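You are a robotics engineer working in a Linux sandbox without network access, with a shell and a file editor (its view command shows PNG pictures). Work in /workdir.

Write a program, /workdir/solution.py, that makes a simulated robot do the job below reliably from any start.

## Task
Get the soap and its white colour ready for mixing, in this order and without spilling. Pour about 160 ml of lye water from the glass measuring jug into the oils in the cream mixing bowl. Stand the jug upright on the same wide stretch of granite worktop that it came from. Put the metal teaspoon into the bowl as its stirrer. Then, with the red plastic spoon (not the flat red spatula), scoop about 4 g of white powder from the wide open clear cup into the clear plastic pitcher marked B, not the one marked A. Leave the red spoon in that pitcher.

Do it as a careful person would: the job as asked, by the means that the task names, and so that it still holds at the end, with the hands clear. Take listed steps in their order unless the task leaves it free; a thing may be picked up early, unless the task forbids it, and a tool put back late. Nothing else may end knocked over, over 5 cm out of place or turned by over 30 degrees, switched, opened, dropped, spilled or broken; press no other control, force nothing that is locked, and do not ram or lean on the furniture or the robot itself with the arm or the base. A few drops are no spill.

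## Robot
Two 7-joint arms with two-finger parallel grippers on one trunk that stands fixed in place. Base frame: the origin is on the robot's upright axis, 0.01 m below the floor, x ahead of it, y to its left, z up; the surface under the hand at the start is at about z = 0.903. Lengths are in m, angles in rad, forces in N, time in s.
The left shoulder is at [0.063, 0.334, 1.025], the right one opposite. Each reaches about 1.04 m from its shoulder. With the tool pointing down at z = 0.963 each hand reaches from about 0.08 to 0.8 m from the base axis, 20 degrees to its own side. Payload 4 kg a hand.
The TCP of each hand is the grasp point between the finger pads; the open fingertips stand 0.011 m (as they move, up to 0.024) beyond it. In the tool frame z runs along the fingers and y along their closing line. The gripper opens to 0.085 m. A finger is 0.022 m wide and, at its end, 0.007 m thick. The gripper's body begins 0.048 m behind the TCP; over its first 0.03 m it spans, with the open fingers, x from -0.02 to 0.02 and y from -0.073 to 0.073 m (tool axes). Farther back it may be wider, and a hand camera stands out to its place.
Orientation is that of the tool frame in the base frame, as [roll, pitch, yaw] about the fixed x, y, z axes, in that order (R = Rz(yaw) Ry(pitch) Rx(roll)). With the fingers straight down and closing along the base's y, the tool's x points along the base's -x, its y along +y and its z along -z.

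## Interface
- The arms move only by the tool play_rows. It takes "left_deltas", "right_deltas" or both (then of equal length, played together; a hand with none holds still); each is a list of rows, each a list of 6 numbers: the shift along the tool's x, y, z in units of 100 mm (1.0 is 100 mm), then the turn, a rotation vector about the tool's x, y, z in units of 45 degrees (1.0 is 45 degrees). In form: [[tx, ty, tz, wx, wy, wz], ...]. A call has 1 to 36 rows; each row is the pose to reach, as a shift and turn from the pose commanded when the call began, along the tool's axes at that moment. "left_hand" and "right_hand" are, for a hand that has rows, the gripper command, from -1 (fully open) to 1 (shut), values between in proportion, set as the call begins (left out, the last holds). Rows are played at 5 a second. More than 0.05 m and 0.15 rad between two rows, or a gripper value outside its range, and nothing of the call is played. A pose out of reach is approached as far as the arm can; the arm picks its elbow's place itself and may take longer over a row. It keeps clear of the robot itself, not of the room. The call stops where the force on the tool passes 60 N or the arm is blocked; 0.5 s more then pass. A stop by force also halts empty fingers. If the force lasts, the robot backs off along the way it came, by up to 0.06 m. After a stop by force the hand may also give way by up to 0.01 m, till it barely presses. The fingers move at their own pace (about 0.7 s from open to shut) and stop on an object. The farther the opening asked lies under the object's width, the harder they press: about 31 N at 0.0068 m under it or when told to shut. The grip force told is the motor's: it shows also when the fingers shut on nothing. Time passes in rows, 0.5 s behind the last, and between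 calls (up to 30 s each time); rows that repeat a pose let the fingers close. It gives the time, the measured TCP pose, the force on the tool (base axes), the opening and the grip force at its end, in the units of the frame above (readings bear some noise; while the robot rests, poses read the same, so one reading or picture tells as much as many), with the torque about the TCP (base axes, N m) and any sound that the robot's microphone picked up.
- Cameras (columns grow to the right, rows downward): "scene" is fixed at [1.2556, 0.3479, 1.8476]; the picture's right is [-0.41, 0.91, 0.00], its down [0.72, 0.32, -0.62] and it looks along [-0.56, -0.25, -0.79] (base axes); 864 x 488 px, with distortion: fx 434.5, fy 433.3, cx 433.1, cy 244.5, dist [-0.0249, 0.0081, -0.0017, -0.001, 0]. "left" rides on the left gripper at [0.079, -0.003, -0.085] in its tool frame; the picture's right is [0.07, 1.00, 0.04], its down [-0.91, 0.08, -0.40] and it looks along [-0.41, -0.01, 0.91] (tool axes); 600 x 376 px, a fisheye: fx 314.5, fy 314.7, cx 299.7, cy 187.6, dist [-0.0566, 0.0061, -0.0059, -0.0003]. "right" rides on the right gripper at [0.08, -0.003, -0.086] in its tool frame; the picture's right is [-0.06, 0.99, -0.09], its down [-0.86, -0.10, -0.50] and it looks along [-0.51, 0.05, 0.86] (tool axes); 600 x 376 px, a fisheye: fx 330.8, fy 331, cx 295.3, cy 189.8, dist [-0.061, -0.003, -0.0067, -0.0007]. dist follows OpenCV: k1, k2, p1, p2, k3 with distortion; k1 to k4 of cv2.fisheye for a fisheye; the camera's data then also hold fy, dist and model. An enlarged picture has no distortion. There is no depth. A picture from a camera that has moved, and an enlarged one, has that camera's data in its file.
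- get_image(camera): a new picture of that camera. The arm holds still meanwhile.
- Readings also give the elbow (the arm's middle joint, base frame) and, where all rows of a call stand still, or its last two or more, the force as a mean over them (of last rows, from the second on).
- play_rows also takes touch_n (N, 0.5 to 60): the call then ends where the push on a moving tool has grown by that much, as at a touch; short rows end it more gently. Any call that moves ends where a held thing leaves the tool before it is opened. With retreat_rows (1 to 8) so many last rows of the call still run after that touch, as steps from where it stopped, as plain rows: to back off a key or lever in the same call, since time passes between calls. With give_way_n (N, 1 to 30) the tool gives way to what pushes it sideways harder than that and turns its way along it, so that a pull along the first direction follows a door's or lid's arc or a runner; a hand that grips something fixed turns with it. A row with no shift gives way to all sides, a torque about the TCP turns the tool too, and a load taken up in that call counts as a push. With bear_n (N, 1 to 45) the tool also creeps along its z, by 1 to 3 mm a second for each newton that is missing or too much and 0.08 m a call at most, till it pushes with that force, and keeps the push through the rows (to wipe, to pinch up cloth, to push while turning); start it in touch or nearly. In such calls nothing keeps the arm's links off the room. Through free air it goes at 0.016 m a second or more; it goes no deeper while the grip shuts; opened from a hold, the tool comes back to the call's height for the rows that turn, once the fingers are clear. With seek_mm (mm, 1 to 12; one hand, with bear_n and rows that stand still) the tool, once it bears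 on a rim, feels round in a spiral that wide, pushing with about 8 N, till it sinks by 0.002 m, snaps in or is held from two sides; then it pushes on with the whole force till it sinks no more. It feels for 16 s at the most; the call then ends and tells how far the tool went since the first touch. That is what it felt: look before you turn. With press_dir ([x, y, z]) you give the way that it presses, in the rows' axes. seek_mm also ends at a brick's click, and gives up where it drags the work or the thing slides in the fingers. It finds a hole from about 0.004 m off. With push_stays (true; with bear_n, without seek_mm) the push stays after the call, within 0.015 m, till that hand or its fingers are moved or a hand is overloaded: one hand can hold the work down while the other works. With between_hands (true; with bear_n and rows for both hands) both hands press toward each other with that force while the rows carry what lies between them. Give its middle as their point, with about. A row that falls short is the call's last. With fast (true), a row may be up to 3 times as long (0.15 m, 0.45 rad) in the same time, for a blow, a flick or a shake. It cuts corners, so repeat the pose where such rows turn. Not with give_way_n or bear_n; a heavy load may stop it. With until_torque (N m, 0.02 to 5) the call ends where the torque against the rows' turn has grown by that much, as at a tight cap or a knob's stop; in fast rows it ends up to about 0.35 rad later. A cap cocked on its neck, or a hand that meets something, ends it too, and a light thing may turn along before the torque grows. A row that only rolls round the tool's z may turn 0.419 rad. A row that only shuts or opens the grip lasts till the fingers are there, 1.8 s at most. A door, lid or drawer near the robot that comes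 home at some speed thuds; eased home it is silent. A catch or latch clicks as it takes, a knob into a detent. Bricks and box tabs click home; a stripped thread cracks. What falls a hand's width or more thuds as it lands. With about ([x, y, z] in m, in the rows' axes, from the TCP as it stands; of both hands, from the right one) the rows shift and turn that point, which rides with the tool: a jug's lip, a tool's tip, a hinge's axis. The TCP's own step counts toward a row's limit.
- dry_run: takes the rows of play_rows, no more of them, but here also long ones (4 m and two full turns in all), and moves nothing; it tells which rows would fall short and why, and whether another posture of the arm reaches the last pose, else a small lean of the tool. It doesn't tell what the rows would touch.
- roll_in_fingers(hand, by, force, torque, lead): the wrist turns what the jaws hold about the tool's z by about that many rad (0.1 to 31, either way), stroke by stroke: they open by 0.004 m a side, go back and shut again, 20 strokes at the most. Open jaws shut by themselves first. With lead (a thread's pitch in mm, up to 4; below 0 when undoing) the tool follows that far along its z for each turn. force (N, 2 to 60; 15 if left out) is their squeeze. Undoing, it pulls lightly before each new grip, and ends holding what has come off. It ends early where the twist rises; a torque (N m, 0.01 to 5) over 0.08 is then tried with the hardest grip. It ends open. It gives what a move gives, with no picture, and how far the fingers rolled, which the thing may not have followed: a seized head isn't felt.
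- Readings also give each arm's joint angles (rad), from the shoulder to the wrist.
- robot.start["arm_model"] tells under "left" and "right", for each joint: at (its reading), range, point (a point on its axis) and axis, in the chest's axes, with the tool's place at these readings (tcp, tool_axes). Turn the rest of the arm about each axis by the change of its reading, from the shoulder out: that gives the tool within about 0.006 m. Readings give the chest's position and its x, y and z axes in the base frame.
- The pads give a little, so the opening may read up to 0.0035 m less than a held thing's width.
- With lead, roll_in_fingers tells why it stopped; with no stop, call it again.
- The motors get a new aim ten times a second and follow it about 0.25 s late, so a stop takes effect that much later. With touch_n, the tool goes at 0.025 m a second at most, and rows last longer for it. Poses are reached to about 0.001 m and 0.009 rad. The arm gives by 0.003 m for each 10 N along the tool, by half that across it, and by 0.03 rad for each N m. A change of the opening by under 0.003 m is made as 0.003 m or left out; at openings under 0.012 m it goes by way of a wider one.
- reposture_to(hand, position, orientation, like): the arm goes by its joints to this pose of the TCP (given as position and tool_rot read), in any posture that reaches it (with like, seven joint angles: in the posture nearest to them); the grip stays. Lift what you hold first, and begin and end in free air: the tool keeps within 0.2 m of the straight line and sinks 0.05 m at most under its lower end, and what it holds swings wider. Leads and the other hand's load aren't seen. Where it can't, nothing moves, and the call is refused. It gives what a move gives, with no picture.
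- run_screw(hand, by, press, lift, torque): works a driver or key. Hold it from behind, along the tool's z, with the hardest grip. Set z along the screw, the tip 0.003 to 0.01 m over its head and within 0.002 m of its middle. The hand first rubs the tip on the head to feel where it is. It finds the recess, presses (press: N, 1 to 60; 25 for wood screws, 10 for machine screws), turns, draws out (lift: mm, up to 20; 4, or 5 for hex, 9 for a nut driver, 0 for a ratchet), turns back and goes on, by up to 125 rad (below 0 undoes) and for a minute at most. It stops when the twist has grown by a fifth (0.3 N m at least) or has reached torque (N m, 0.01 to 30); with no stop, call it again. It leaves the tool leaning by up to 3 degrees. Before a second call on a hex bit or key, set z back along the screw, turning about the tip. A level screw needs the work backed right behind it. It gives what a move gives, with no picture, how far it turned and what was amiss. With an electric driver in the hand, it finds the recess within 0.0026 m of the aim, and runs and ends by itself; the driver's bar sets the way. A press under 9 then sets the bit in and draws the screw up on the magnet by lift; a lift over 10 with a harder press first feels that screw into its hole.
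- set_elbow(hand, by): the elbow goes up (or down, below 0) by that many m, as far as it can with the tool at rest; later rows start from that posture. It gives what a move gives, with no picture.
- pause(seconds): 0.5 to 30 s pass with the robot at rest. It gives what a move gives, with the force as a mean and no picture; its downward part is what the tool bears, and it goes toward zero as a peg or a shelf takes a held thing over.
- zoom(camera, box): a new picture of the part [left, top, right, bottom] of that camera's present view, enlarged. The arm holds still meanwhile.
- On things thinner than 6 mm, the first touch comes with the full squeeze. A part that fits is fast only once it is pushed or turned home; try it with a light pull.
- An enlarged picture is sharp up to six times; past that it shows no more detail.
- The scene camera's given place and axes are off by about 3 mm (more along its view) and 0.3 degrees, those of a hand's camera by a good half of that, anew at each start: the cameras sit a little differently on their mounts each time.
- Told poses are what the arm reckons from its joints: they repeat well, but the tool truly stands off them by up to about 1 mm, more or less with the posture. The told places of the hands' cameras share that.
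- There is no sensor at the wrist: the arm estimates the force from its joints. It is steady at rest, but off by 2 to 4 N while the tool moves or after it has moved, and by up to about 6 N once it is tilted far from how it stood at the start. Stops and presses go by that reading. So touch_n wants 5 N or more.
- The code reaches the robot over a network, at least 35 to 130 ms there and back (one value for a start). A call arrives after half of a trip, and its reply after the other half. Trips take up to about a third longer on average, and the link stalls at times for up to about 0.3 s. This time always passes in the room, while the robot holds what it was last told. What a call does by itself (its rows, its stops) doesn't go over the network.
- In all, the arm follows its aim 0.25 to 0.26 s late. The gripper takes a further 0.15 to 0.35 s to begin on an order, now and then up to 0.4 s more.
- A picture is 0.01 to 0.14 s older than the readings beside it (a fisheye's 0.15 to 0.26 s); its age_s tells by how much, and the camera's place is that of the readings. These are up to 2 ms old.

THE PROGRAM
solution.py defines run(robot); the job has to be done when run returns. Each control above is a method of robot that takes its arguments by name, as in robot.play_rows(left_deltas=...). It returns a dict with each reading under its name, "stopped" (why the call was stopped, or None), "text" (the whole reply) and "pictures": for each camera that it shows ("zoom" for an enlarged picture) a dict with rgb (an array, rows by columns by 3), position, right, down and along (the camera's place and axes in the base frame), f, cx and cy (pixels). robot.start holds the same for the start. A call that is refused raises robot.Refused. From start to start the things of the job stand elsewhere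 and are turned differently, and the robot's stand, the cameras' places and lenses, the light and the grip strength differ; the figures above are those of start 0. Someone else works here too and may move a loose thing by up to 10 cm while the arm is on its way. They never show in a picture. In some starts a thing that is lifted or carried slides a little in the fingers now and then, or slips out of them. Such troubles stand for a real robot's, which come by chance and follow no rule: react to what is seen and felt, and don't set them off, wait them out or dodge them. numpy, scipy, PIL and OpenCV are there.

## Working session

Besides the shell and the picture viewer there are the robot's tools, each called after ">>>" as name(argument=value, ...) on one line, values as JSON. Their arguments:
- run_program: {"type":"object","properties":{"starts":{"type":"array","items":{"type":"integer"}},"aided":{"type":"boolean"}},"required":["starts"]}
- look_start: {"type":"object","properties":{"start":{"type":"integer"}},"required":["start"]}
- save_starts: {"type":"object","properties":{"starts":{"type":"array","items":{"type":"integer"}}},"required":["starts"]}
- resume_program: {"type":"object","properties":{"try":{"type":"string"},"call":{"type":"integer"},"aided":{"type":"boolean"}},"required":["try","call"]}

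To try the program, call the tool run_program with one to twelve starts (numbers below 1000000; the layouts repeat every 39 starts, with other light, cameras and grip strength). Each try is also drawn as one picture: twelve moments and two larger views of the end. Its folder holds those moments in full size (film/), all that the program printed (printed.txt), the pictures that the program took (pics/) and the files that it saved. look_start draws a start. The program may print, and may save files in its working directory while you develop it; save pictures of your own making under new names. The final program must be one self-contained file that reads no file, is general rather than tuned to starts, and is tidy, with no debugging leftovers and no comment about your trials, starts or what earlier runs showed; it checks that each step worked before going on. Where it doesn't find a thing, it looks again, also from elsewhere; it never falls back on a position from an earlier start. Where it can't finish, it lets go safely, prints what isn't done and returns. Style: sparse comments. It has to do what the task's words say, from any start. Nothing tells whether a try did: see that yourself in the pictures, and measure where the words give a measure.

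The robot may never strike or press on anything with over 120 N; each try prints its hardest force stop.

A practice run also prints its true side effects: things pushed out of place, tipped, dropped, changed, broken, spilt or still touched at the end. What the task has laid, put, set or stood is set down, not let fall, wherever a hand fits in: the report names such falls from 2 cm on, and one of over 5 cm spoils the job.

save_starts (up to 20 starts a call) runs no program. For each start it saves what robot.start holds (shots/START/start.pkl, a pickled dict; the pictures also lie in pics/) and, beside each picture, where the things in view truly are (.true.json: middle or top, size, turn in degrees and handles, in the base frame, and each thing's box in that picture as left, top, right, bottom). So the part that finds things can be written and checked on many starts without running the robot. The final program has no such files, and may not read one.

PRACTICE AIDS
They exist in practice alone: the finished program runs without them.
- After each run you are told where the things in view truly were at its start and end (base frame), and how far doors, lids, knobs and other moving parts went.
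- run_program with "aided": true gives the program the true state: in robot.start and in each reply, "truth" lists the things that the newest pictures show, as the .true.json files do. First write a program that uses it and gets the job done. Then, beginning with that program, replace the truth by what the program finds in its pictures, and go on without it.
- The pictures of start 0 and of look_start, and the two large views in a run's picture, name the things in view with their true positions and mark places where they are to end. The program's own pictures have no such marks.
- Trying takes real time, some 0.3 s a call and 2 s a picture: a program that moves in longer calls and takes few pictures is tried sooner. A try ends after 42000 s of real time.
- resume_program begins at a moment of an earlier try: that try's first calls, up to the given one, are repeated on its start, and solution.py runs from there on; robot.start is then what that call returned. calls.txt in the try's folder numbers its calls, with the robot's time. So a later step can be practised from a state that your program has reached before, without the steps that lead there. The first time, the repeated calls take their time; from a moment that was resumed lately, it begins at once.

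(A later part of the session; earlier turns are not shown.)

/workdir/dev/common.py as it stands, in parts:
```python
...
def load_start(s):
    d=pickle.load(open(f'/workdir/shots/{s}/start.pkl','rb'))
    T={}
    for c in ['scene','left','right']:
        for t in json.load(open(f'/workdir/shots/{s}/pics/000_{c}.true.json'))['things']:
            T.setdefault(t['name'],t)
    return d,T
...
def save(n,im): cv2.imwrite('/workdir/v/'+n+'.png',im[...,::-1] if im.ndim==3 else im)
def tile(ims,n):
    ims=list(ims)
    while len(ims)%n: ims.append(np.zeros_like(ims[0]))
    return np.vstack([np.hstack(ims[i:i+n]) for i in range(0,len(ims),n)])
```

View /workdir/v/a.png

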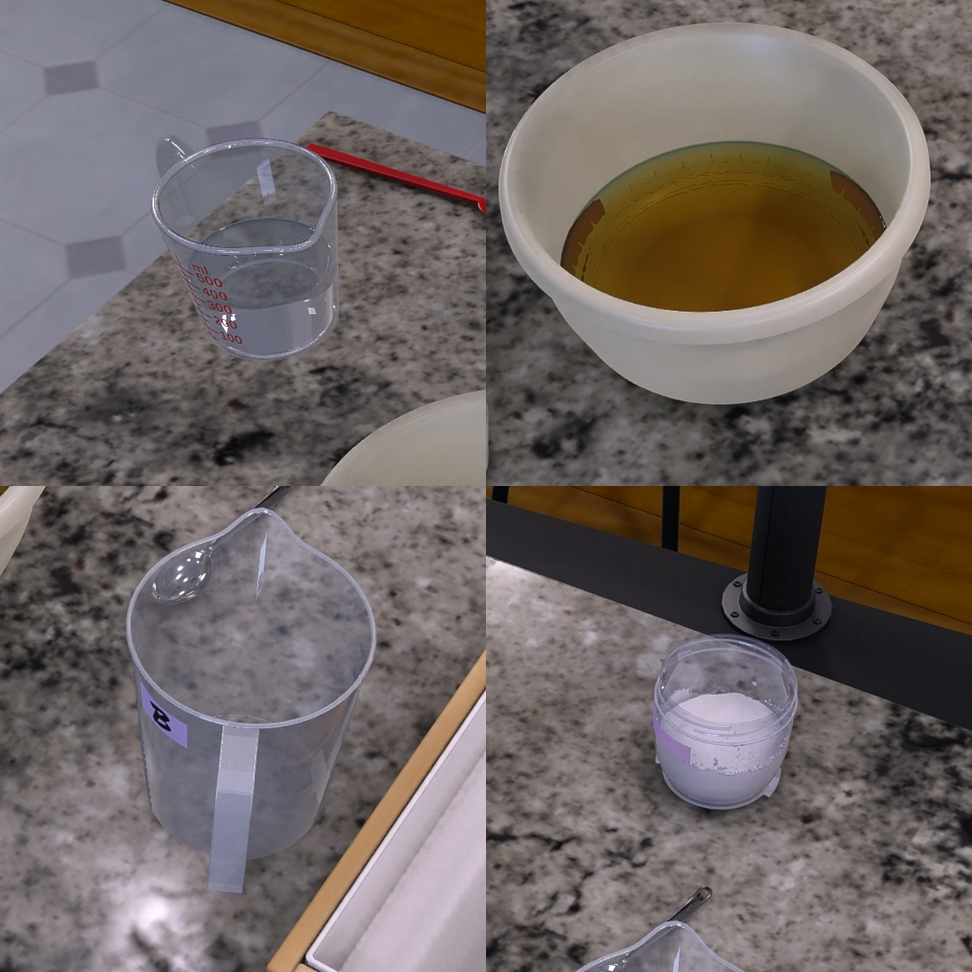

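View /workdir/v/b.png

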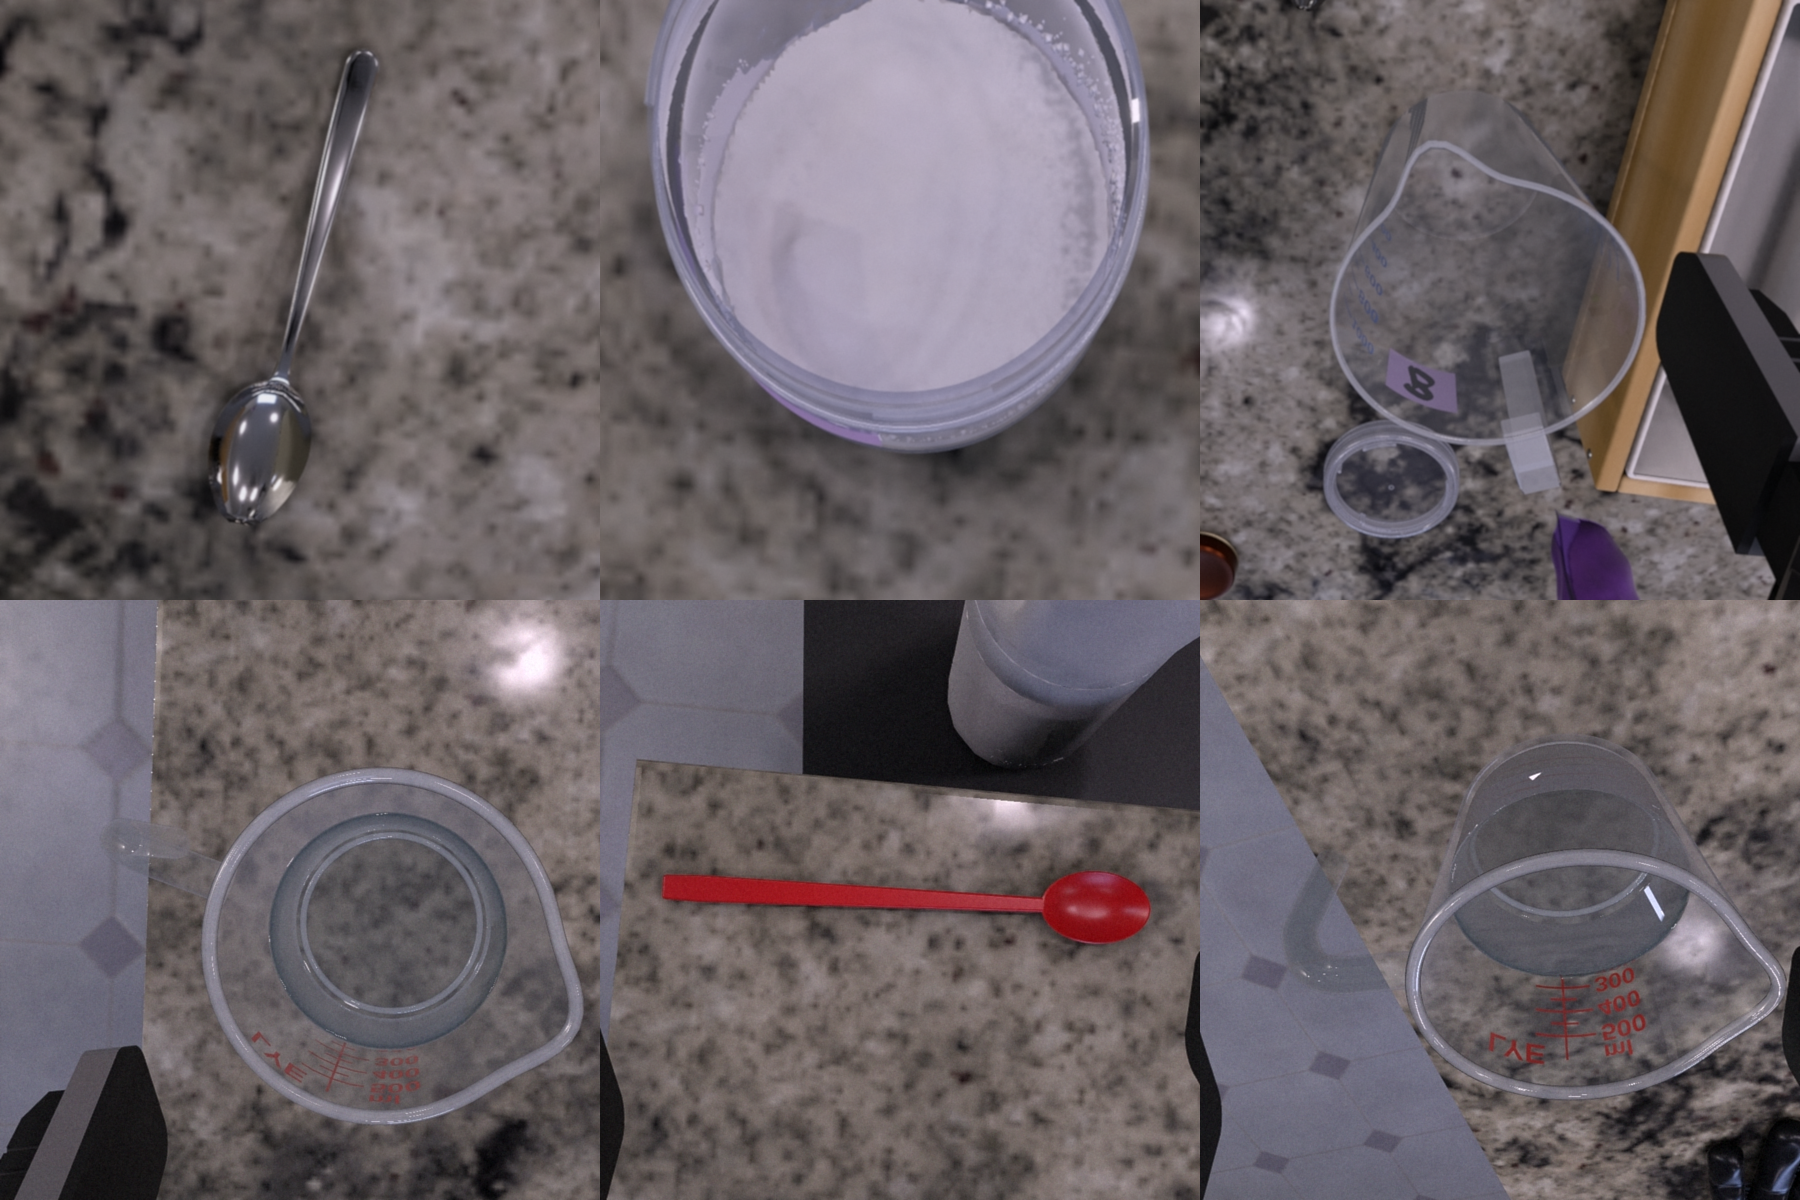

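```bash
mkdir -p /workdir/src /workdir/exp; cd /workdir
cat > src/00_base.py <<'E'
"""Soap making: pour lye into the oils, add the stirrer, spoon white powder into pitcher B."""
import cv2
import numpy as np
from scipy import ndimage, optimize
from scipy.spatial.transform import Rotation

X, Y, Z = np.eye(3)
rad = np.radians


class Trouble(Exception):
    """A step that did not work."""


# ---------------------------------------------------------------- geometry

def unit(v):
    v = np.asarray(v, float)
    return v / (np.linalg.norm(v, axis=-1, keepdims=True) + 1e-12)


def heading(yaw):
    return np.array([np.cos(yaw), np.sin(yaw), 0.0])


def wrap(angle):
    return (angle + np.pi) % (2 * np.pi) - np.pi


def frame(axes, origin):
    pose = np.eye(4)
    pose[:3, :3], pose[:3, 3] = axes, origin
    return pose


def shift(offset):
    return frame(np.eye(3), offset)


def turn(rotvec, about=(0.0, 0.0, 0.0)):
    axes = Rotation.from_rotvec(rotvec).as_matrix()
    return frame(axes, about - axes @ about)


def placed(origin, yaw=0.0, pitch=0.0, roll=0.0):
    """A pose whose x axis heads along yaw and dips by pitch."""
    return frame(Rotation.from_euler("xyz", [roll, pitch, yaw]).as_matrix(), origin)


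def inverse(pose):
    return frame(pose[:3, :3].T, -pose[:3, :3].T @ pose[:3, 3])


def apply(pose, points):
    return np.asarray(points, float) @ pose[:3, :3].T + pose[:3, 3]


def yaw_of(pose):
    return np.arctan2(-pose[0, 1], pose[1, 1])


def difference(a, b):
    """Shift and rotation vector from pose a to pose b, in a's axes."""
    step = inverse(a) @ b
    return step[:3, 3], Rotation.from_matrix(step[:3, :3]).as_rotvec()


def distance(a, b):
    return tuple(np.linalg.norm(part) for part in difference(a, b))


def between(a, b, share):
    offset, rotvec = difference(a, b)
    return a @ shift(offset * share) @ turn(rotvec * share)


def resample(poses, step=0.04, swing=0.13, count=None, ease=False):
    """Evenly spaced poses along a chain of poses, without the first."""
    spans = [distance(a, b) for a, b in zip(poses, poses[1:])]
    marks = np.cumsum([0.0] + [max(d / step, w / swing, 1e-6) for d, w in spans])
    count = count or int(np.ceil(marks[-1]))
    pace = np.ones(count)
    if ease:
        pace = np.convolve(pace, np.ones(4))
    at = np.interp(np.cumsum(pace) / pace.sum() * marks[-1], marks, np.arange(len(poses)))
    index = np.minimum(at.astype(int), len(poses) - 2)
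    return [between(poses[i], poses[i + 1], s - i) for i, s in zip(index, at)]


E
cat > src/10_arm.py <<'E'
# ---------------------------------------------------------------- arms

class Chain:
    """Kinematics of one arm; every method takes a batch of postures or poses."""

    def __init__(self, model, chest):
        self.low, self.high = np.array(model["range"]).T
        back, points, axes = chest, [], []
        for point, axis, angle in zip(model["point"], model["axis"], model["at"]):
            points.append(apply(back, point))
            axes.append(back[:3, :3] @ unit(axis))
            back = back @ turn(-angle * unit(axis), np.array(point))
        self.points, self.axes = np.array(points), np.array(axes)
        tool_axes = Rotation.from_matrix(np.array(model["tool_axes"]).T).as_matrix()
        self.tool = back @ frame(tool_axes, model["tcp"])
        self.shoulder = self.points[1]
        self.skews = np.array([np.cross(np.eye(3), axis) for axis in self.axes])

    def forward(self, q):
        """Tool poses, joint points and joint axes."""
        pose = np.tile(np.eye(4), (len(q), 1, 1))
        points, axes = np.empty((2, len(q), 7, 3))
        sin, cos = np.sin(q)[..., None, None], np.cos(q)[..., None, None]
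        step = pose.copy()
        for j, (point, axis, skew) in enumerate(zip(self.points, self.axes, self.skews)):
            points[:, j] = pose[:, :3, :3] @ point + pose[:, :3, 3]
            axes[:, j] = pose[:, :3, :3] @ axis
            step[:, :3, :3] = np.eye(3) + sin[:, j] * skew + (1 - cos[:, j]) * (skew @ skew)
            step[:, :3, 3] = point - step[:, :3, :3] @ point
            pose = pose @ step
        return pose @ self.tool, points, axes

    def solve(self, q, goals, rounds=3):
        """The postures nearest to q that reach the goals, and by how much they miss."""
        for i in range(rounds + 1):
            poses, points, axes = self.forward(q)
            twist = Rotation.from_matrix(goals[:, :3, :3] @ poses[:, :3, :3].transpose(0, 2, 1)).as_rotvec()
            error = np.hstack([goals[:, :3, 3] - poses[:, :3, 3], 0.3 * twist])
            if i == rounds:
                return q, np.linalg.norm(error, axis=1)
            jac = np.concatenate([np.cross(axes, poses[:, None, :3, 3] - points), 0.3 * axes], axis=2)
            step = jac @ np.linalg.solve(jac.transpose(0, 2, 1) @ jac + 2e-4 * np.eye(6), error[..., None])
            q = q + np.clip(step[..., 0], -0.4, 0.4)

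    def postures(self, goals, swivel, flip):
        """Postures for the goals with the elbow swung out of the upright plane by swivel."""
        upper, fore = np.diff(self.points[[1, 3, 5], 2])
        reach = goals[:, :3, 3] - goals[:, :3, 2] * (self.tool[2, 3] - self.points[5, 2]) - self.shoulder
        length = np.clip(np.linalg.norm(reach, axis=1), upper - fore + 1e-3, upper + fore - 1e-4)
        along = unit(reach)
        up = unit(Z - along * along[:, 2:])
        up = up * np.cos(swivel)[:, None] + np.cross(along, up) * np.sin(swivel)[:, None]
        lift = np.arccos((upper ** 2 + length ** 2 - fore ** 2) / (2 * upper * length))[:, None]
        bend = np.arccos((length ** 2 - upper ** 2 - fore ** 2) / (2 * upper * fore))
        link, hinge = along * np.cos(lift) + up * np.sin(lift), np.cross(up, along)
        base = np.stack([np.cross(hinge, link), hinge, link], axis=2)

        def angles(m, sign):
            return np.stack([np.arctan2(sign * m[:, 1, 2], sign * m[:, 0, 2]),
                             sign * np.arccos(np.clip(m[:, 2, 2], -1, 1)),
                             np.arctan2(sign * m[:, 2, 1], -sign * m[:, 2, 0])], axis=1)

        elbow = base @ Rotation.from_rotvec(bend[:, None] * Y).as_matrix()
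        wrist = elbow.transpose(0, 2, 1) @ goals[:, :3, :3] @ self.tool[:3, :3].T
        q = np.column_stack([angles(base, np.where(base[:, 2, 0] > 0, -1, 1)), bend, angles(wrist, flip)])
        return self.solve(q * np.sign(self.axes.sum(axis=1)), goals)

    def slack(self, q):
        """How far the postures keep from joint ends and from the stretched arm."""
        room = np.minimum(q - self.low, self.high - q)
        room[..., 3] = np.minimum(room[..., 3], q[..., 3] - 0.25)
        return room.min(axis=-1)


class Arm:
    """One arm with its gripper and camera."""

    def __init__(self, link, side):
        self.link, self.side = link, side
        start = link.state
        chest = frame(np.array(start["chest axes"]).T, start["chest position"])
        self.chain = Chain(start["arm_model"][side], chest)
        self.camera = inverse(self.pose) @ View(start["pictures"][side]).pose

    @property
    def pose(self):
        roll, pitch, yaw = self.link.state[self.side + "_tool_rot"]
        return placed(self.link.state[self.side + "_position"], yaw, pitch, roll)

    @property
    def joints(self):
        return np.array(self.link.state[self.side + "_joint angles"])

    @property
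    def opening(self):
        return self.link.state[self.side + "_opening"]

    @property
    def force(self):
        return np.array(self.link.state[self.side + "_ft_force"])

    def rows(self, poses):
        here = self.pose
        steps = [difference(here, pose) for pose in poses]
        return {self.side + "_deltas": [np.r_[d * 10, w / rad(45)].tolist() for d, w in steps]}

    def follow(self, poses, step=0.03, swing=0.11, ease=False, **options):
        """Moves through the poses; gives the reason if it was stopped."""
        path = resample([self.pose] + list(poses), step, swing, ease=ease)
        for part in np.array_split(np.arange(len(path)), -(-len(path) // 36)):
            stopped = self.link.call("play_rows", **self.rows([path[i] for i in part]), **options)["stopped"]
            if stopped:
                return stopped
        return None

    def grip(self, opening):
        command = float(np.clip(1 - 2 * opening / 0.085, -1, 1))
        self.link.call("play_rows", **{self.side + "_deltas": [[0.0] * 6] * 6, self.side + "_hand": command})

    def assume(self, q, pose=None):
        """Goes to a posture by the joints."""
        if pose is None:
            pose = self.chain.forward(q[None])[0][0]
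        orientation = Rotation.from_matrix(pose[:3, :3]).as_euler("xyz")
        return self.link.call("reposture_to", hand=self.side, position=pose[:3, 3].tolist(),
                              orientation=orientation.tolist(), like=q.tolist())["stopped"]


class Link:
    """The robot, with its newest readings."""

    def __init__(self, robot):
        self.robot = robot
        self.state = dict(robot.start)

    def call(self, name, **arguments):
        reply = getattr(self.robot, name)(**arguments)
        self.state.update(reply)
        return reply

    def picture(self, camera):
        return View(self.call("get_image", camera=camera)["pictures"][camera])

    def zoom(self, camera, box):
        return View(self.call("zoom", camera=camera, box=[int(edge) for edge in box])["pictures"]["zoom"])


E
cat > src/05_view.py <<'E'
# ---------------------------------------------------------------- pictures

class View:
    """A picture with its camera."""

    def __init__(self, picture):
        self.rgb = picture["rgb"]
        self.size = np.array(self.rgb.shape[1::-1])
        axes = np.array([picture["right"], picture["down"], picture["along"]], float).T
        self.pose = frame(Rotation.from_matrix(axes).as_matrix(), picture["position"])
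        self.focal = np.array([picture["f"], picture.get("fy") or picture["f"]])
        self.middle = np.array([picture["cx"], picture["cy"]])
        self.dist = picture.get("dist")
        self.fisheye = picture.get("model") == "fisheye"

    @property
    def eye(self):
        return self.pose[:3, 3]

    def project(self, points):
        x, y, z = np.moveaxis((np.asarray(points, float) - self.eye) @ self.pose[:3, :3], -1, 0)
        k = self.dist
        if self.fisheye:
            r = np.hypot(x, y) + 1e-12
            angle = np.minimum(np.arctan2(r, z), 1.3)
            s = angle ** 2
            scale = angle * (1 + s * (k[0] + s * (k[1] + s * (k[2] + s * k[3])))) / r
            scale = np.where(angle > 1.15, 10 / r, scale)
            x, y = x * scale, y * scale
        else:
            x, y = x / np.maximum(z, 1e-4), y / np.maximum(z, 1e-4)
            if k is not None:
                s = np.minimum(x * x + y * y, 2.5)
                scale = 1 + s * (k[0] + s * (k[1] + s * k[4]))
                x, y = (x * scale + 2 * k[2] * x * y + k[3] * (s + 2 * x * x),
                        y * scale + k[2] * (s + 2 * y * y) + 2 * k[3] * x * y)
        return np.stack([x, y], axis=-1) * self.focal + self.middle


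E
cat > dev/logger.py <<'E'

import pickle as _pickle, time as _time
class _Logged:
    def __init__(self, robot):
        self._r = robot; self.start = robot.start; self.Refused = robot.Refused
        self._f = open('log.pkl', 'wb'); self._n = 0
        self._put('start', {}, robot.start)
    def _put(self, name, kw, rep):
        rep = dict(rep)
        rep['pictures'] = {c: {k: v for k, v in p.items() if k != 'rgb'} for c, p in rep.get('pictures', {}).items()}
        _pickle.dump((self._n, name, kw, rep), self._f); self._f.flush()
    def __getattr__(self, name):
        def f(**kw):
            try:
                rep = getattr(self._r, name)(**kw)
            except self.Refused as e:
                print('   [refused]', self._n, name, str(e)[:200]); raise
            self._n += 1
            self._put(name, kw, rep)
            if rep.get('stopped'): print('   [stopped]', self._n, name, rep['stopped'][:150])
            return rep
        return f
_run = run
def run(robot):
    np.set_printoptions(precision=4, suppress=True, linewidth=160)
    global _R
    _R = _Logged(robot)
    import sys, traceback
    out = sys.stdout; sys.stdout = open('out.txt', 'w', buffering=1); t = _time.time()
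    try: _run(_R)
    except Exception: traceback.print_exc(file=sys.stdout)
    sys.stdout = out
    print('real %.0f s |' % (_time.time() - t), open('out.txt').read().strip().split('\n')[-1][:150])
E
cat > build.py <<'E'
import sys,glob
s=''.join(open(f).read() for f in sorted(glob.glob('/workdir/src/*.py')))
open('/workdir/dev/lib.py','w').write(s)
for f in sys.argv[1:]: s+='\n'+open(f).read()
if sys.argv[1:]: s+=open('/workdir/dev/logger.py').read()
open('/workdir/solution.py','w').write(s.rstrip()+'\n')
E
cat >> dev/common.py <<'E'
def load_log(run):
    d=run if os.path.isdir(run) else glob.glob(f'/workdir/runs/{run}*')[0]
    L=[]
    with open(d+'/log.pkl','rb') as f:
        while True:
            try: L.append(pickle.load(f))
            except EOFError: break
    return d,L
def load_pic(f):
    p=json.load(open(f[:-4]+'.json'));p['rgb']=cv2.imread(f)[...,::-1].copy();return p
E
python3 build.py; cd dev; python3 -c "
from common import *
from lib import *
d,T=load_start(0)
class R: start=d
L=Link(R)
for side in ['left','right']:
    a=Arm(L,side)
    print(a.chain.points,a.chain.axes.round(2).tolist(),a.chain.tool,a.camera,sep='\n')
    print(distance(a.chain.forward(a.joints[None])[0][0],a.pose))
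    print(a.joints,a.chain.postures(np.array([a.pose]*3),np.array([0,0.5,0]),np.array([1,1,-1])))
for s in range(20,39):
    d,T=load_start(s)
    print(s,*[(T[n]['centre'][:2],int(T[n]['yaw'])) for n in ['glass measuring jug','teaspoon','plastic spoon']],*[T[n]['centre'][:2] for n in ['mixing bowl','clear powder cup','plastic pitcher']])
"
```

```text
[[0.0601 0.33   0.8964]
 [0.0601 0.3354 1.0248]
 [0.0601 0.3418 1.2351]
 [0.0601 0.3353 1.4456]
 [0.0601 0.329  1.654 ]
 [0.0601 0.3288 1.7598]
 [0.06   0.3286 1.9272]]
[[0.0, 0.0, -1.0], [0.0, 1.0, 0.0], [-0.0, -0.0, 1.0], [0.0, 1.0, 0.0], [-0.0, -0.0, 1.0], [0.0, 1.0, 0.0], [-0.0, 0.0, 1.0]]
[[-1.     -0.0005 -0.0001  0.0601]
 [ 0.0005 -1.      0.      0.3287]
 [-0.0001  0.      1.      2.0693]
 [ 0.      0.      0.      1.    ]]
[[ 0.0663 -0.9117 -0.4054  0.08  ]
 [ 0.9971  0.0761 -0.008  -0.0033]
 [ 0.0381 -0.4037  0.9141 -0.0848]
 [ 0.      0.      0.      1.    ]]
(np.float64(0.00036283650514589593), np.float64(0.0008101766024957586))
[ 0.674  0.243 -0.005  0.972  0.002  1.927  2.464] (array([[ 0.6801,  0.2425,  0.0035,  0.973 , -0.0006,  1.9264,  2.466 ],
       [ 1.3044,  0.3104,  1.027 ,  0.9981, -0.2865,  1.9643,  2.7311],
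       [ 0.6817,  0.2426,  0.003 ,  0.9729, -3.1419, -1.9266, -0.6776]]), array([0., 0., 0.]))
[[ 0.0599 -0.33    0.8964]
 [ 0.0599 -0.3354  1.0248]
 [ 0.0599 -0.3418  1.2352]
 [ 0.0598 -0.3353  1.4455]
 [ 0.0598 -0.329   1.654 ]
 [ 0.0598 -0.3289  1.7599]
 [ 0.0598 -0.3287  1.9273]]
[[0.0, 0.0, 1.0], [0.0, 1.0, 0.0], [0.0, -0.0, -1.0], [0.0, 1.0, 0.0], [0.0, 0.0, -1.0], [0.0, 1.0, 0.0], [0.0, 0.0, -1.0]]
[[-1.     -0.0004 -0.0001  0.0599]
 [ 0.0004 -1.     -0.0001 -0.3287]
 [-0.0001 -0.0001  1.      2.0694]
 [ 0.      0.      0.      1.    ]]
[[-0.0657 -0.8598 -0.5065  0.0799]
 [ 0.9937 -0.1025  0.045  -0.003 ]
 [-0.0906 -0.5003  0.8611 -0.0859]
 [ 0.      0.      0.      1.    ]]
(np.float64(0.0003321680906703682), np.float64(0.001947910587738098))
[ 0.506  0.04  -0.012  1.213  0.002  1.885  2.623] (array([[ 0.5236,  0.0402,  0.0083,  1.2136,  0.0002,  1.8859,  2.625 ],
       [ 2.3498, -0.2525,  1.4416,  1.2421,  0.2681,  1.9193,  2.3218],
       [ 0.5248,  0.0402,  0.0074,  1.2137, -3.1412, -1.8858, -0.5186]]), array([0., 0., 0.]))
20 ([0.319, -0.287], 162) ([0.396, 0.232], -112) ([0.414, -0.071], 76) [0.598, -0.075] [0.252, 0.084] [0.652, 0.16]
21 ([0.413, -0.395], -49) ([0.323, 0.29], 19) ([0.238, 0.115], -83) [0.609, -0.054] [0.402, -0.099] [0.695, 0.19]
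22 ([0.34, -0.323], -116) ([0.312, 0.184], -72) ([0.308, -0.008], -87) [0.629, -0.077] [0.437, -0.023] [0.684, 0.147]
23 ([0.384, -0.311], 134) ([0.289, 0.358], 41) ([0.321, -0.023], -140) [0.575, 0.023] [0.29, 0.199] [0.586, 0.268]
24 ([0.352, -0.097], 3) ([0.418, 0.325], 4) ([0.407, 0.004], -165) [0.627, -0.072] [0.285, 0.262] [0.679, 0.182]
25 ([0.536, -0.294], -150) ([0.423, 0.29], 16) ([0.349, -0.118], 48) [0.706, -0.001] [0.509, 0.001] [0.79, 0.233]
26 ([0.287, -0.375], 73) ([0.282, 0.191], -49) ([0.237, -0.218], 8) [0.553, -0.001] [0.364, 0.047] [0.513, 0.214]
27 ([0.353, -0.379], -17) ([0.299, 0.212], 82) ([0.356, -0.097], -99) [0.609, -0.069] [0.396, 0.125] [0.581, 0.166]
28 ([0.337, -0.432], -141) ([0.457, 0.254], -8) ([0.33, -0.144], 82) [0.576, -0.105] [0.434, 0.151] [0.627, 0.141]
29 ([0.498, -0.328], -152) ([0.293, 0.394], -77) ([0.278, 0.05], 68) [0.685, 0.126] [0.382, 0.05] [0.401, 0.235]
30 ([0.336, -0.29], 120) ([0.414, -0.088], -52) ([0.332, 0.253], 68) [0.624, -0.141] [0.445, 0.091] [0.627, 0.071]
31 ([0.532, -0.262], -180) ([0.294, -0.125], 135) ([0.374, 0.242], 143) [0.541, 0.043] [0.315, 0.084] [0.63, 0.307]
32 ([0.452, -0.227], 43) ([0.251, 0.186], 122) ([0.291, 0.016], -152) [0.595, 0.036] [0.365, 0.163] [0.59, 0.26]
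33 ([0.436, -0.327], -166) ([0.281, 0.346], -180) ([0.229, -0.299], 46) [0.529, 0.021] [0.253, 0.163] [0.53, 0.274]
34 ([0.398, -0.33], 64) ([0.273, 0.325], -121) ([0.212, 0.041], 96) [0.586, 0.03] [0.333, 0.121] [0.429, 0.304]
35 ([0.438, -0.361], 22) ([0.287, -0.142], -91) ([0.308, 0.271], 139) [0.602, 0.03] [0.251, 0.161] [0.564, 0.267]
36 ([0.429, -0.324], -131) ([0.291, 0.268], 102) ([0.278, -0.113], 70) [0.55, -0.053] [0.409, 0.229] [0.647, 0.223]
37 ([0.32, -0.425], 100) ([0.42, 0.032], 91) ([0.452, 0.269], 106) [0.585, -0.125] [0.305, 0.067] [0.59, 0.132]
38 ([0.373, -0.363], 74) ([0.233, -0.016], 71) ([0.328, 0.373], -154) [0.411, -0.037] [0.267, 0.228] [0.5, 0.219]
```

```bash
cd /workdir; cat > exp/util.py <<'E'
def zoom_at(link, cam, view, point, half):
    point=np.array(point,float)
    u=view.project(point)
    px=half*view.focal[0]/np.linalg.norm(point-view.eye)
    box=np.r_[np.maximum(u-px,0),np.minimum(u+px,view.size)]
    return link.zoom(cam,box)
def best_posture(arm,poses,extra=None):
    poses=np.array(poses);n=len(poses)
    sw=np.array([-0.8,-0.4,0,0.4,0.8]);I,S,F=[a.ravel() for a in np.meshgrid(np.arange(n),sw,[1,-1],indexing='ij')]
    q,e=arm.chain.postures(poses[I],S,F)
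    cost=np.abs(q-arm.joints).sum(1)*0.1+np.abs(S)+100*(arm.chain.slack(q)<0.1)+100*(e>0.002)
    if extra is not None: cost+=np.array(extra)[I]
    k=cost.argmin()
    return q[k],poses[I[k]],cost[k]
def look(arm,eye,target,half,rolls=None):
    eye=np.array(eye,float);a=unit(np.array(target)-eye);r=unit(np.cross(Z,a)+1e-6*Y)
    cam=frame(np.array([r,np.cross(a,r),a]).T,eye)
    poses=[cam@turn(Z*x)@inverse(arm.camera) for x in (rolls if rolls is not None else np.arange(12)*np.pi/6)]
    q,p,c=best_posture(arm,poses)
    t=arm.link.state['time']
    arm.assume(q,p)
    print('look',round(c,2),q,arm.joints-q,np.array(distance(p,arm.pose)),arm.link.state['time']-t)
    v=arm.link.picture(arm.side)
    zoom_at(arm.link,arm.side,v,target,half)
    return v
def truth(link):
    link.__dict__.setdefault('T',{}).update({t['name']:t for t in link.state.get('truth',[])})
    return link.T
E
cat > exp/e1.py <<'E'
def run(robot):
    link=Link(robot);L,R=Arm(link,'left'),Arm(link,'right');T=truth(link)
    j=T['glass measuring jug'];c=np.array(j['centre']);d=heading(rad(j['yaw']));n=np.cross(Z,d)
    ax=c+0.017*d
    look(R,ax+0.35*Z+0.001*X,ax,0.11)
    look(R,c-0.3*d+0.2*Z,c,0.09)
    look(R,c+0.4*Z-0.2*n,c,0.1)
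    look(R,c-0.36*n+0.03*Z,c,0.095)
    look(R,c+0.4*Z-0.2*n,c,0.1)
    p=np.array(T['plastic pitcher']['centre'])
    look(L,p+0.35*Z+0.001*X,p,0.13)
    p=np.array(T['clear powder cup']['centre'])
    look(L,p+0.33*Z+0.001*X,p,0.06)
    p=np.array(T['teaspoon']['centre'])
    look(L,p+0.35*Z+0.001*X,p,0.08)
    look(L,c+0.4*n+0.3*Z,c,0.1)
    look(L,[0.3,0.25,1.35],c,0.1)
    look(R,[0.4,-0.2,1.3],p,0.1)
    p=np.array(T['clear powder cup']['centre'])
    v=look(R,[0.36,-0.19,1.02],p,0.055,rolls=[0,0.3,-0.3,0.6,-0.6])
    zoom_at(link,'right',v,T['plastic pitcher']['centre'],0.11)
E
python3 build.py exp/util.py exp/e1.py
```

```text
(no output)
```

>>> run_program(starts=[27], aided=true)

```text
start 27: the program ran to its end; ended at 4 s after 4 calls; force stops 0; side effects: none; picture: runs/005_start27/film.png
truly, at the start (base frame, m): glass measuring jug middle [0.353, -0.379, 0.947], turned -17.0 degrees; mixing bowl middle [0.609, -0.069, 0.955], turned 175.0 degrees; teaspoon middle [0.299, 0.212, 0.902], turned 82.0 degrees; plastic spoon middle [0.356, -0.097, 0.898], turned -99.0 degrees; clear powder cup middle [0.396, 0.125, 0.933], turned -157.0 degrees; plastic pitcher middle [0.581, 0.166, 0.964], turned 28.0 degrees
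truly, at the end (base frame, m): glass measuring jug middle [0.353, -0.379, 0.947], turned -17.0 degrees; mixing bowl middle [0.609, -0.069, 0.955], turned 175.0 degrees; teaspoon middle [0.299, 0.212, 0.902], turned 82.0 degrees; plastic spoon middle [0.356, -0.097, 0.898], turned -99.0 degrees; clear powder cup middle [0.396, 0.125, 0.933], turned -157.0 degrees; plastic pitcher middle [0.581, 0.166, 0.964], turned 28.0 degrees; black glove middle [0.721, -0.362, 0.905], turned -103.0 degrees
real 4 s | Refused: it found no way there; nothing moved
```

```bash
cd /workdir; head -3 runs/005_start27/out.txt; python3 - <<'E'
s=open('exp/util.py').read()
s=s.replace("    arm.assume(q,p)\n","    try: arm.assume(q,p)\n    except arm.link.robot.Refused: return\n")
open('exp/util.py','w').write(s)
s=open('exp/e1.py').read()
s=s.replace("c-0.3*d+0.2*Z","c-0.12*d+0.28*Z")
open('exp/e1.py','w').write(s)
E
python3 build.py exp/util.py exp/e1.py
```

```text
look 0.21 [-0.6052  0.1439  0.0063  1.3115 -0.3601  1.8782  2.1833] [ 0.0262  0.0011  0.0267 -0.0025  0.0001  0.0048  0.0017] [0.0003 0.0039] 3.5
   [refused] 3 reposture_to it found no way there; nothing moved
Traceback (most recent call last):
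```

>>> run_program(starts=[27], aided=true)

```text
start 27: the program ran to its end; ended at 45 s after 37 calls; force stops 0; side effects: none; picture: runs/006_start27/film.png
truly, at the start (base frame, m): glass measuring jug middle [0.353, -0.379, 0.947], turned -17.0 degrees; mixing bowl middle [0.609, -0.069, 0.955], turned 175.0 degrees; teaspoon middle [0.299, 0.212, 0.902], turned 82.0 degrees; plastic spoon middle [0.356, -0.097, 0.898], turned -99.0 degrees; clear powder cup middle [0.396, 0.125, 0.933], turned -157.0 degrees; plastic pitcher middle [0.581, 0.166, 0.964], turned 28.0 degrees
truly, at the end (base frame, m): glass measuring jug middle [0.353, -0.379, 0.947], turned -17.0 degrees; mixing bowl middle [0.609, -0.069, 0.955], turned 175.0 degrees; teaspoon middle [0.299, 0.212, 0.902], turned 82.0 degrees; plastic spoon middle [0.356, -0.097, 0.898], turned -99.0 degrees; clear powder cup middle [0.396, 0.125, 0.933], turned -157.0 degrees; plastic pitcher middle [0.581, 0.166, 0.964], turned 28.0 degrees; small mica pot middle [0.78, -0.122, 0.916], turned 149.0 degrees
real 48 s | look 0.35 [ 0.0571  0.0662  0.0126  2.3238 -1.2366  0.9442 -0.5251] [-0.0291 -0.0012 -0.0336 -0.0008  0.0026 -0.0052 -0.0069] [0.0002 0.0036] 5.600000
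```

```bash
cd /workdir/dev; cat ../runs/006*/out.txt; ls ../runs/006*/pics/*zoom.png | xargs -n1 basename | tr '\n' ' '; python3 -c "
from common import *
fs=sorted(glob.glob('../runs/006*/pics/*zoom.png'))
ims=[cv2.resize(cv2.imread(f)[...,::-1],(400,400)) for f in fs]
save('b',tile(ims,4))
"
```

```text
look 0.21 [-0.6052  0.1439  0.0063  1.3115 -0.3601  1.8782  2.1833] [ 0.0262  0.0011  0.0267 -0.0025  0.0001  0.0048  0.0017] [0.0003 0.0039] 3.5
look 0.21 [-0.4749 -0.1977  0.0154  1.7409 -0.2307  1.5724  2.9321] [ 0.0459  0.0007  0.0366  0.0011  0.0057 -0.0014 -0.0071] [0.0009 0.0045] 3.0
look 0.41 [-1.3474 -0.0796  0.005   1.4385 -0.5869  1.8912  0.8802] [ 0.1554 -0.0064  0.135   0.0035  0.0129 -0.0132 -0.0182] [0.0004 0.0047] 6.699999999999999
look 0.18 [-1.5574  0.8278  0.0008  1.5855 -0.6474  1.8578  0.7584] [ 0.0054  0.0012  0.0112 -0.0005 -0.0036  0.0062  0.0076] [0.0005 0.0033] 3.1000000000000014
look 0.15 [-1.3474 -0.0796  0.005   1.4385 -0.5869  1.8912  0.8802] [-0.0416 -0.0004 -0.036  -0.0005 -0.0031  0.0028  0.0008] [0.0008 0.002 ] 3.099999999999998
look 0.31 [ 0.0211  0.5779  0.0004  0.6014 -0.3992  1.9357  1.3279] [-0.0021  0.0011  0.0046 -0.0024 -0.0088  0.0033  0.0041] [0.0003 0.0041] 4.200000000000003
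look 0.19 [ 0.1746  0.2489  0.0048  1.2792 -0.3523  1.7456  1.8129] [-0.0296  0.0011 -0.0398 -0.0002  0.0053 -0.0016 -0.0079] [0.0008 0.0041] 2.599999999999998
look 0.11 [-0.0398  0.001   0.0107  1.6032 -0.3108  1.7453  2.0497] [ 0.0258 -0.006   0.0273  0.0038 -0.0002 -0.0053  0.0013] [0.0006 0.0069] 1.6000000000000014
look 0.21 [ 0.2032  0.529   0.0031  1.549  -1.285   1.5271  2.0106] [-0.0282  0.003  -0.0451 -0.004   0.016  -0.0171 -0.0056] [0.0007 0.0023] 3.599999999999998
look 0.43 [-0.8158 -0.433   0.0171  2.0698 -1.1601  1.9284  0.8166] [ 0.0618 -0.003   0.0319  0.0032  0.0051 -0.0334 -0.0156] [0.0005 0.003 ] 4.300000000000004
look 0.26 [-0.3057 -0.1064  0.0133  1.9177 -1.019   1.5635  1.1352] [-0.0173 -0.0016 -0.0163  0.0003  0.      0.0005 -0.0022] [0.0006 0.0032] 3.3999999999999986
look 0.35 [ 0.0571  0.0662  0.0126  2.3238 -1.2366  0.9442 -0.5251] [-0.0291 -0.0012 -0.0336 -0.0008  0.0026 -0.0052 -0.0069] [0.0002 0.0036] 5.600000000000001
003_zoom.png 007_zoom.png 011_zoom.png 014_zoom.png 018_zoom.png 021_zoom.png 025_zoom.png 028_zoom.png 032_zoom.png 035_zoom.png 039_zoom.png 043_zoom.png 044_zoom.png 
```

View /workdir/v/b.png

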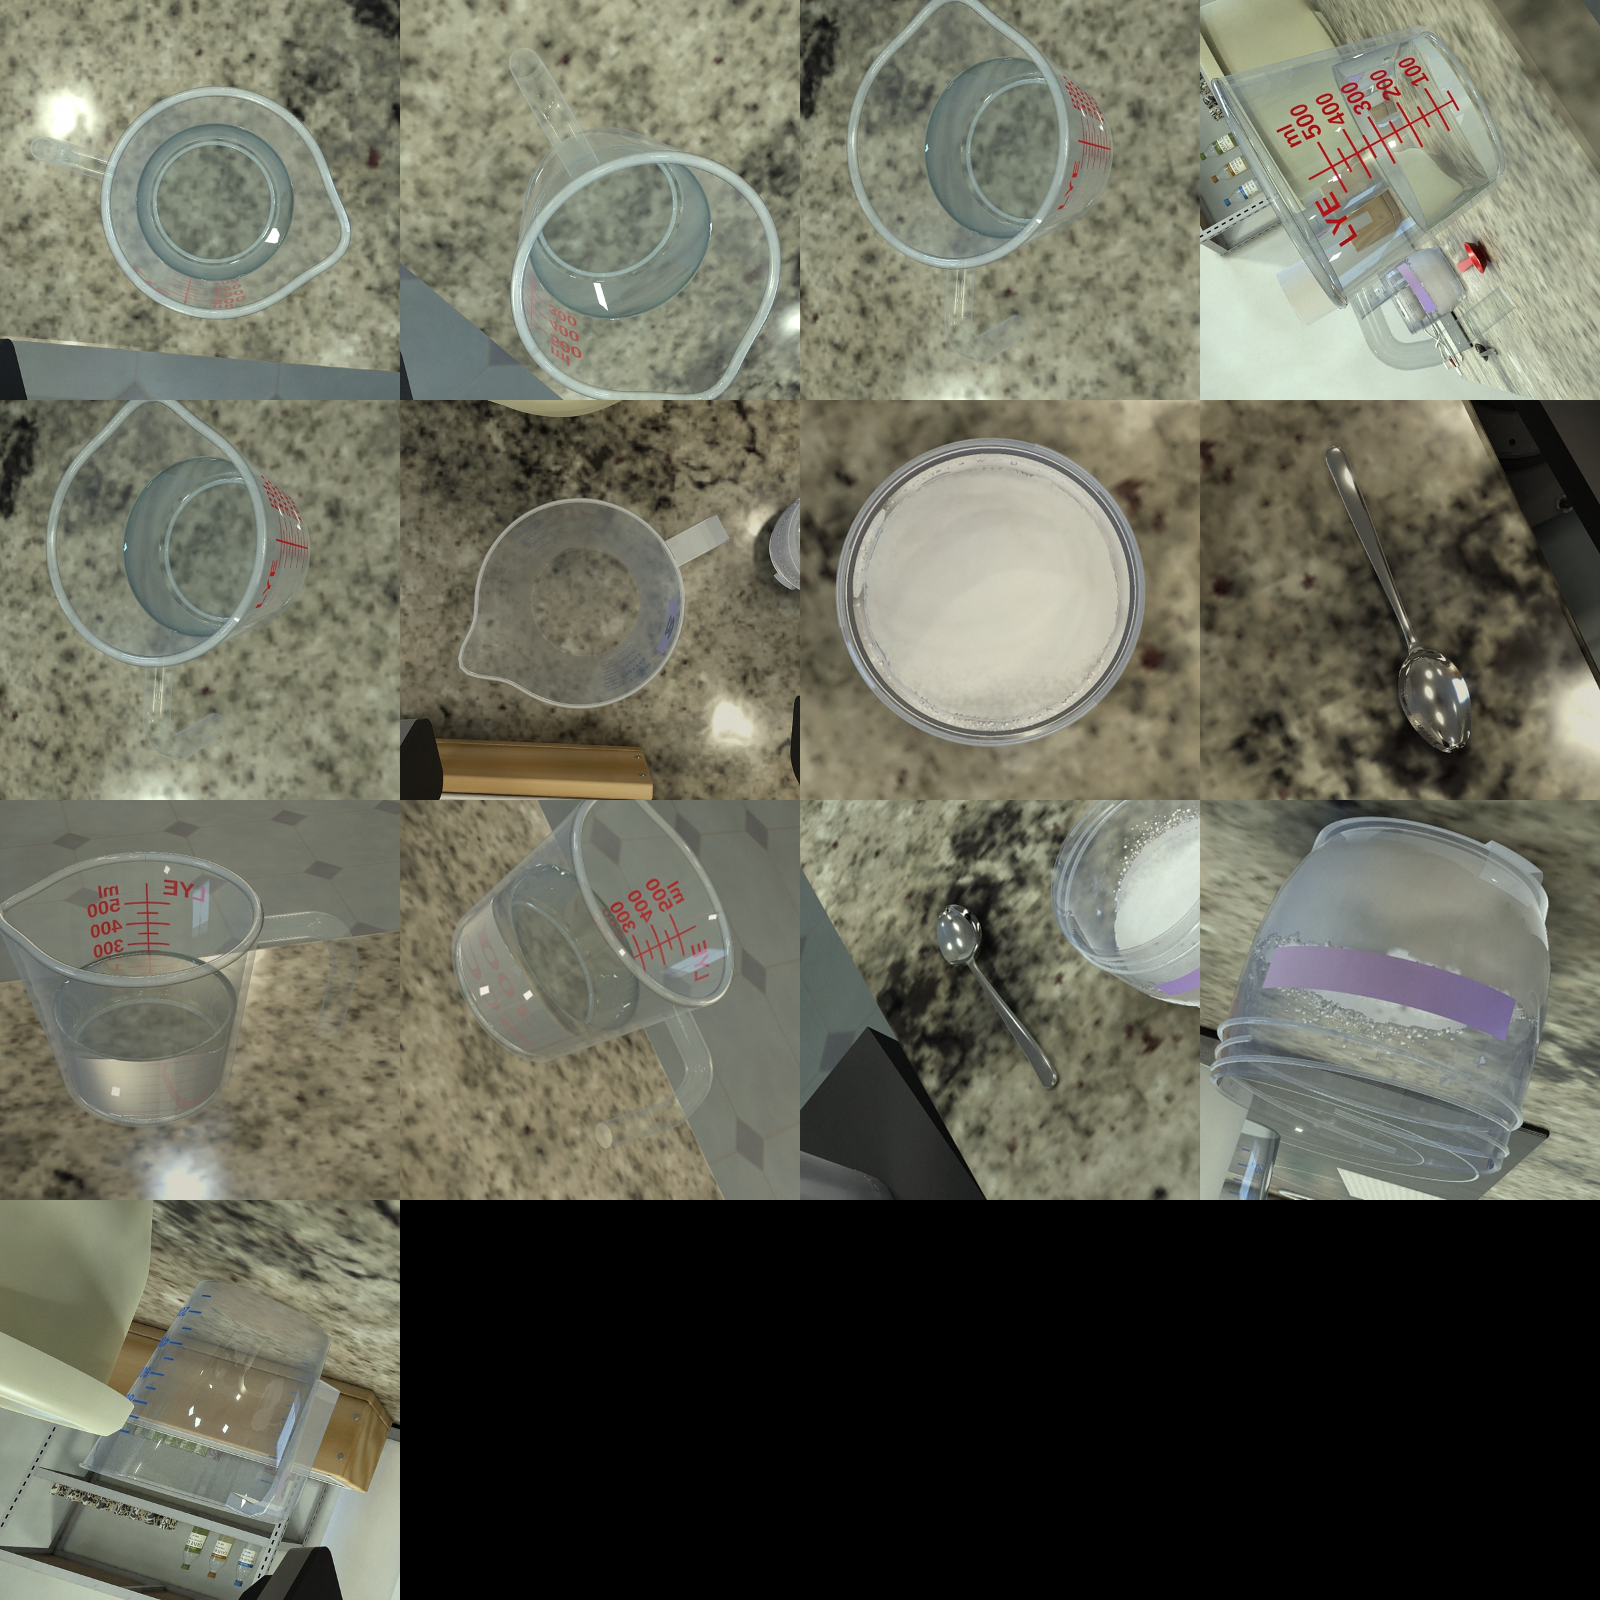

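```bash
cd /workdir/dev; cat >> common.py <<'E'
def plane(p,o,u,v,ur,vr,res,grid=0.01):
    us=np.arange(ur[0],ur[1],res);vs=np.arange(vr[1],vr[0],-res)
    U,V=np.meshgrid(us,vs)
    uv=project(p,np.array(o)+U[...,None]*u+V[...,None]*v).astype(np.float32)
    im=cv2.remap(p['rgb'],uv[...,0],uv[...,1],cv2.INTER_CUBIC)
    if grid:
        for a in np.arange(np.ceil(ur[0]/grid),ur[1]/grid):
            x=int(round((a*grid-ur[0])/res))
            if a%2==0: cv2.putText(im,str(int(round(a*grid*1000))),(x-8,10),0,0.35,(255,255,0),1)
            for b in np.arange(np.ceil(vr[0]/grid),vr[1]/grid):
                y=int(round((vr[1]-b*grid)/res))
                cv2.circle(im,(x,y),1,(255,255,0) if a and b else (255,0,255),-1)
                if b%2==0: cv2.putText(im,str(int(round(b*grid*1000))),(0,y+4),0,0.35,(255,255,0),1)
    return im
def pad(ims):
    h=max(i.shape[0] for i in ims);w=max(i.shape[1] for i in ims)
    return [np.pad(i,((0,h-i.shape[0]),(0,w-i.shape[1]),(0,0))) for i in ims]
E
python3 -c "
from common import *
from lib import *
d,T=load_start(27)
P=lambda n:load_pic(glob.glob(f'../runs/006*/pics/{n:03d}_zoom.png')[0])
j=T['glass measuring jug'];print(j,T['mixing bowl']['size'],T['clear powder cup'],T['plastic pitcher'])
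c=np.array(j['centre']);dd=heading(rad(j['yaw']));n=np.cross(Z,dd);c[2]=j['foot_top_z'][0]
r=0.0003
ims=[plane(P(14),c,dd,Z,(-.1,.1),(-.02,.12),r),plane(P(3),c+0.102*Z,dd,n,(-.1,.1),(-.07,.07),r)]
j=T['plastic pitcher'];c=np.array(j['centre']);dd=heading(rad(j['yaw']));n=np.cross(Z,dd);c[2]=j['foot_top_z'][1]-0.001
ims+=[plane(P(21),c,dd,n,(-.1,.1),(-.07,.07),r)]
j=T['clear powder cup'];c=np.array(j['centre']);c[2]=j['foot_top_z'][0];dd=unit(np.cross(c-P(43)['position'],Z))
ims+=[plane(P(43),c,dd,Z,(-.066,.066),(-.006,.087),0.0002)]
save('a',tile(pad(ims),2))
"
```

```text
{'name': 'glass measuring jug', 'centre': [0.353, -0.379, 0.947], 'size': [0.169, 0.118, 0.104], 'yaw': -17.0, 'tilt': 0, 'foot_top_z': [0.895, 0.999], 'handles': [[0.281, -0.357, 0.957]], 'box': [239, 362, 313, 451]} [0.235, 0.235, 0.121] {'name': 'clear powder cup', 'centre': [0.396, 0.125, 0.933], 'size': [0.085, 0.084, 0.077], 'yaw': -157.0, 'tilt': 0, 'foot_top_z': [0.895, 0.972], 'box': [427, 211, 468, 261]} {'name': 'plastic pitcher', 'centre': [0.581, 0.166, 0.964], 'size': [0.179, 0.12, 0.138], 'yaw': 28.0, 'tilt': 0, 'foot_top_z': [0.895, 1.033], 'handles': [[0.505, 0.126, 0.988]], 'box': [492, 204, 582, 286]}
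```

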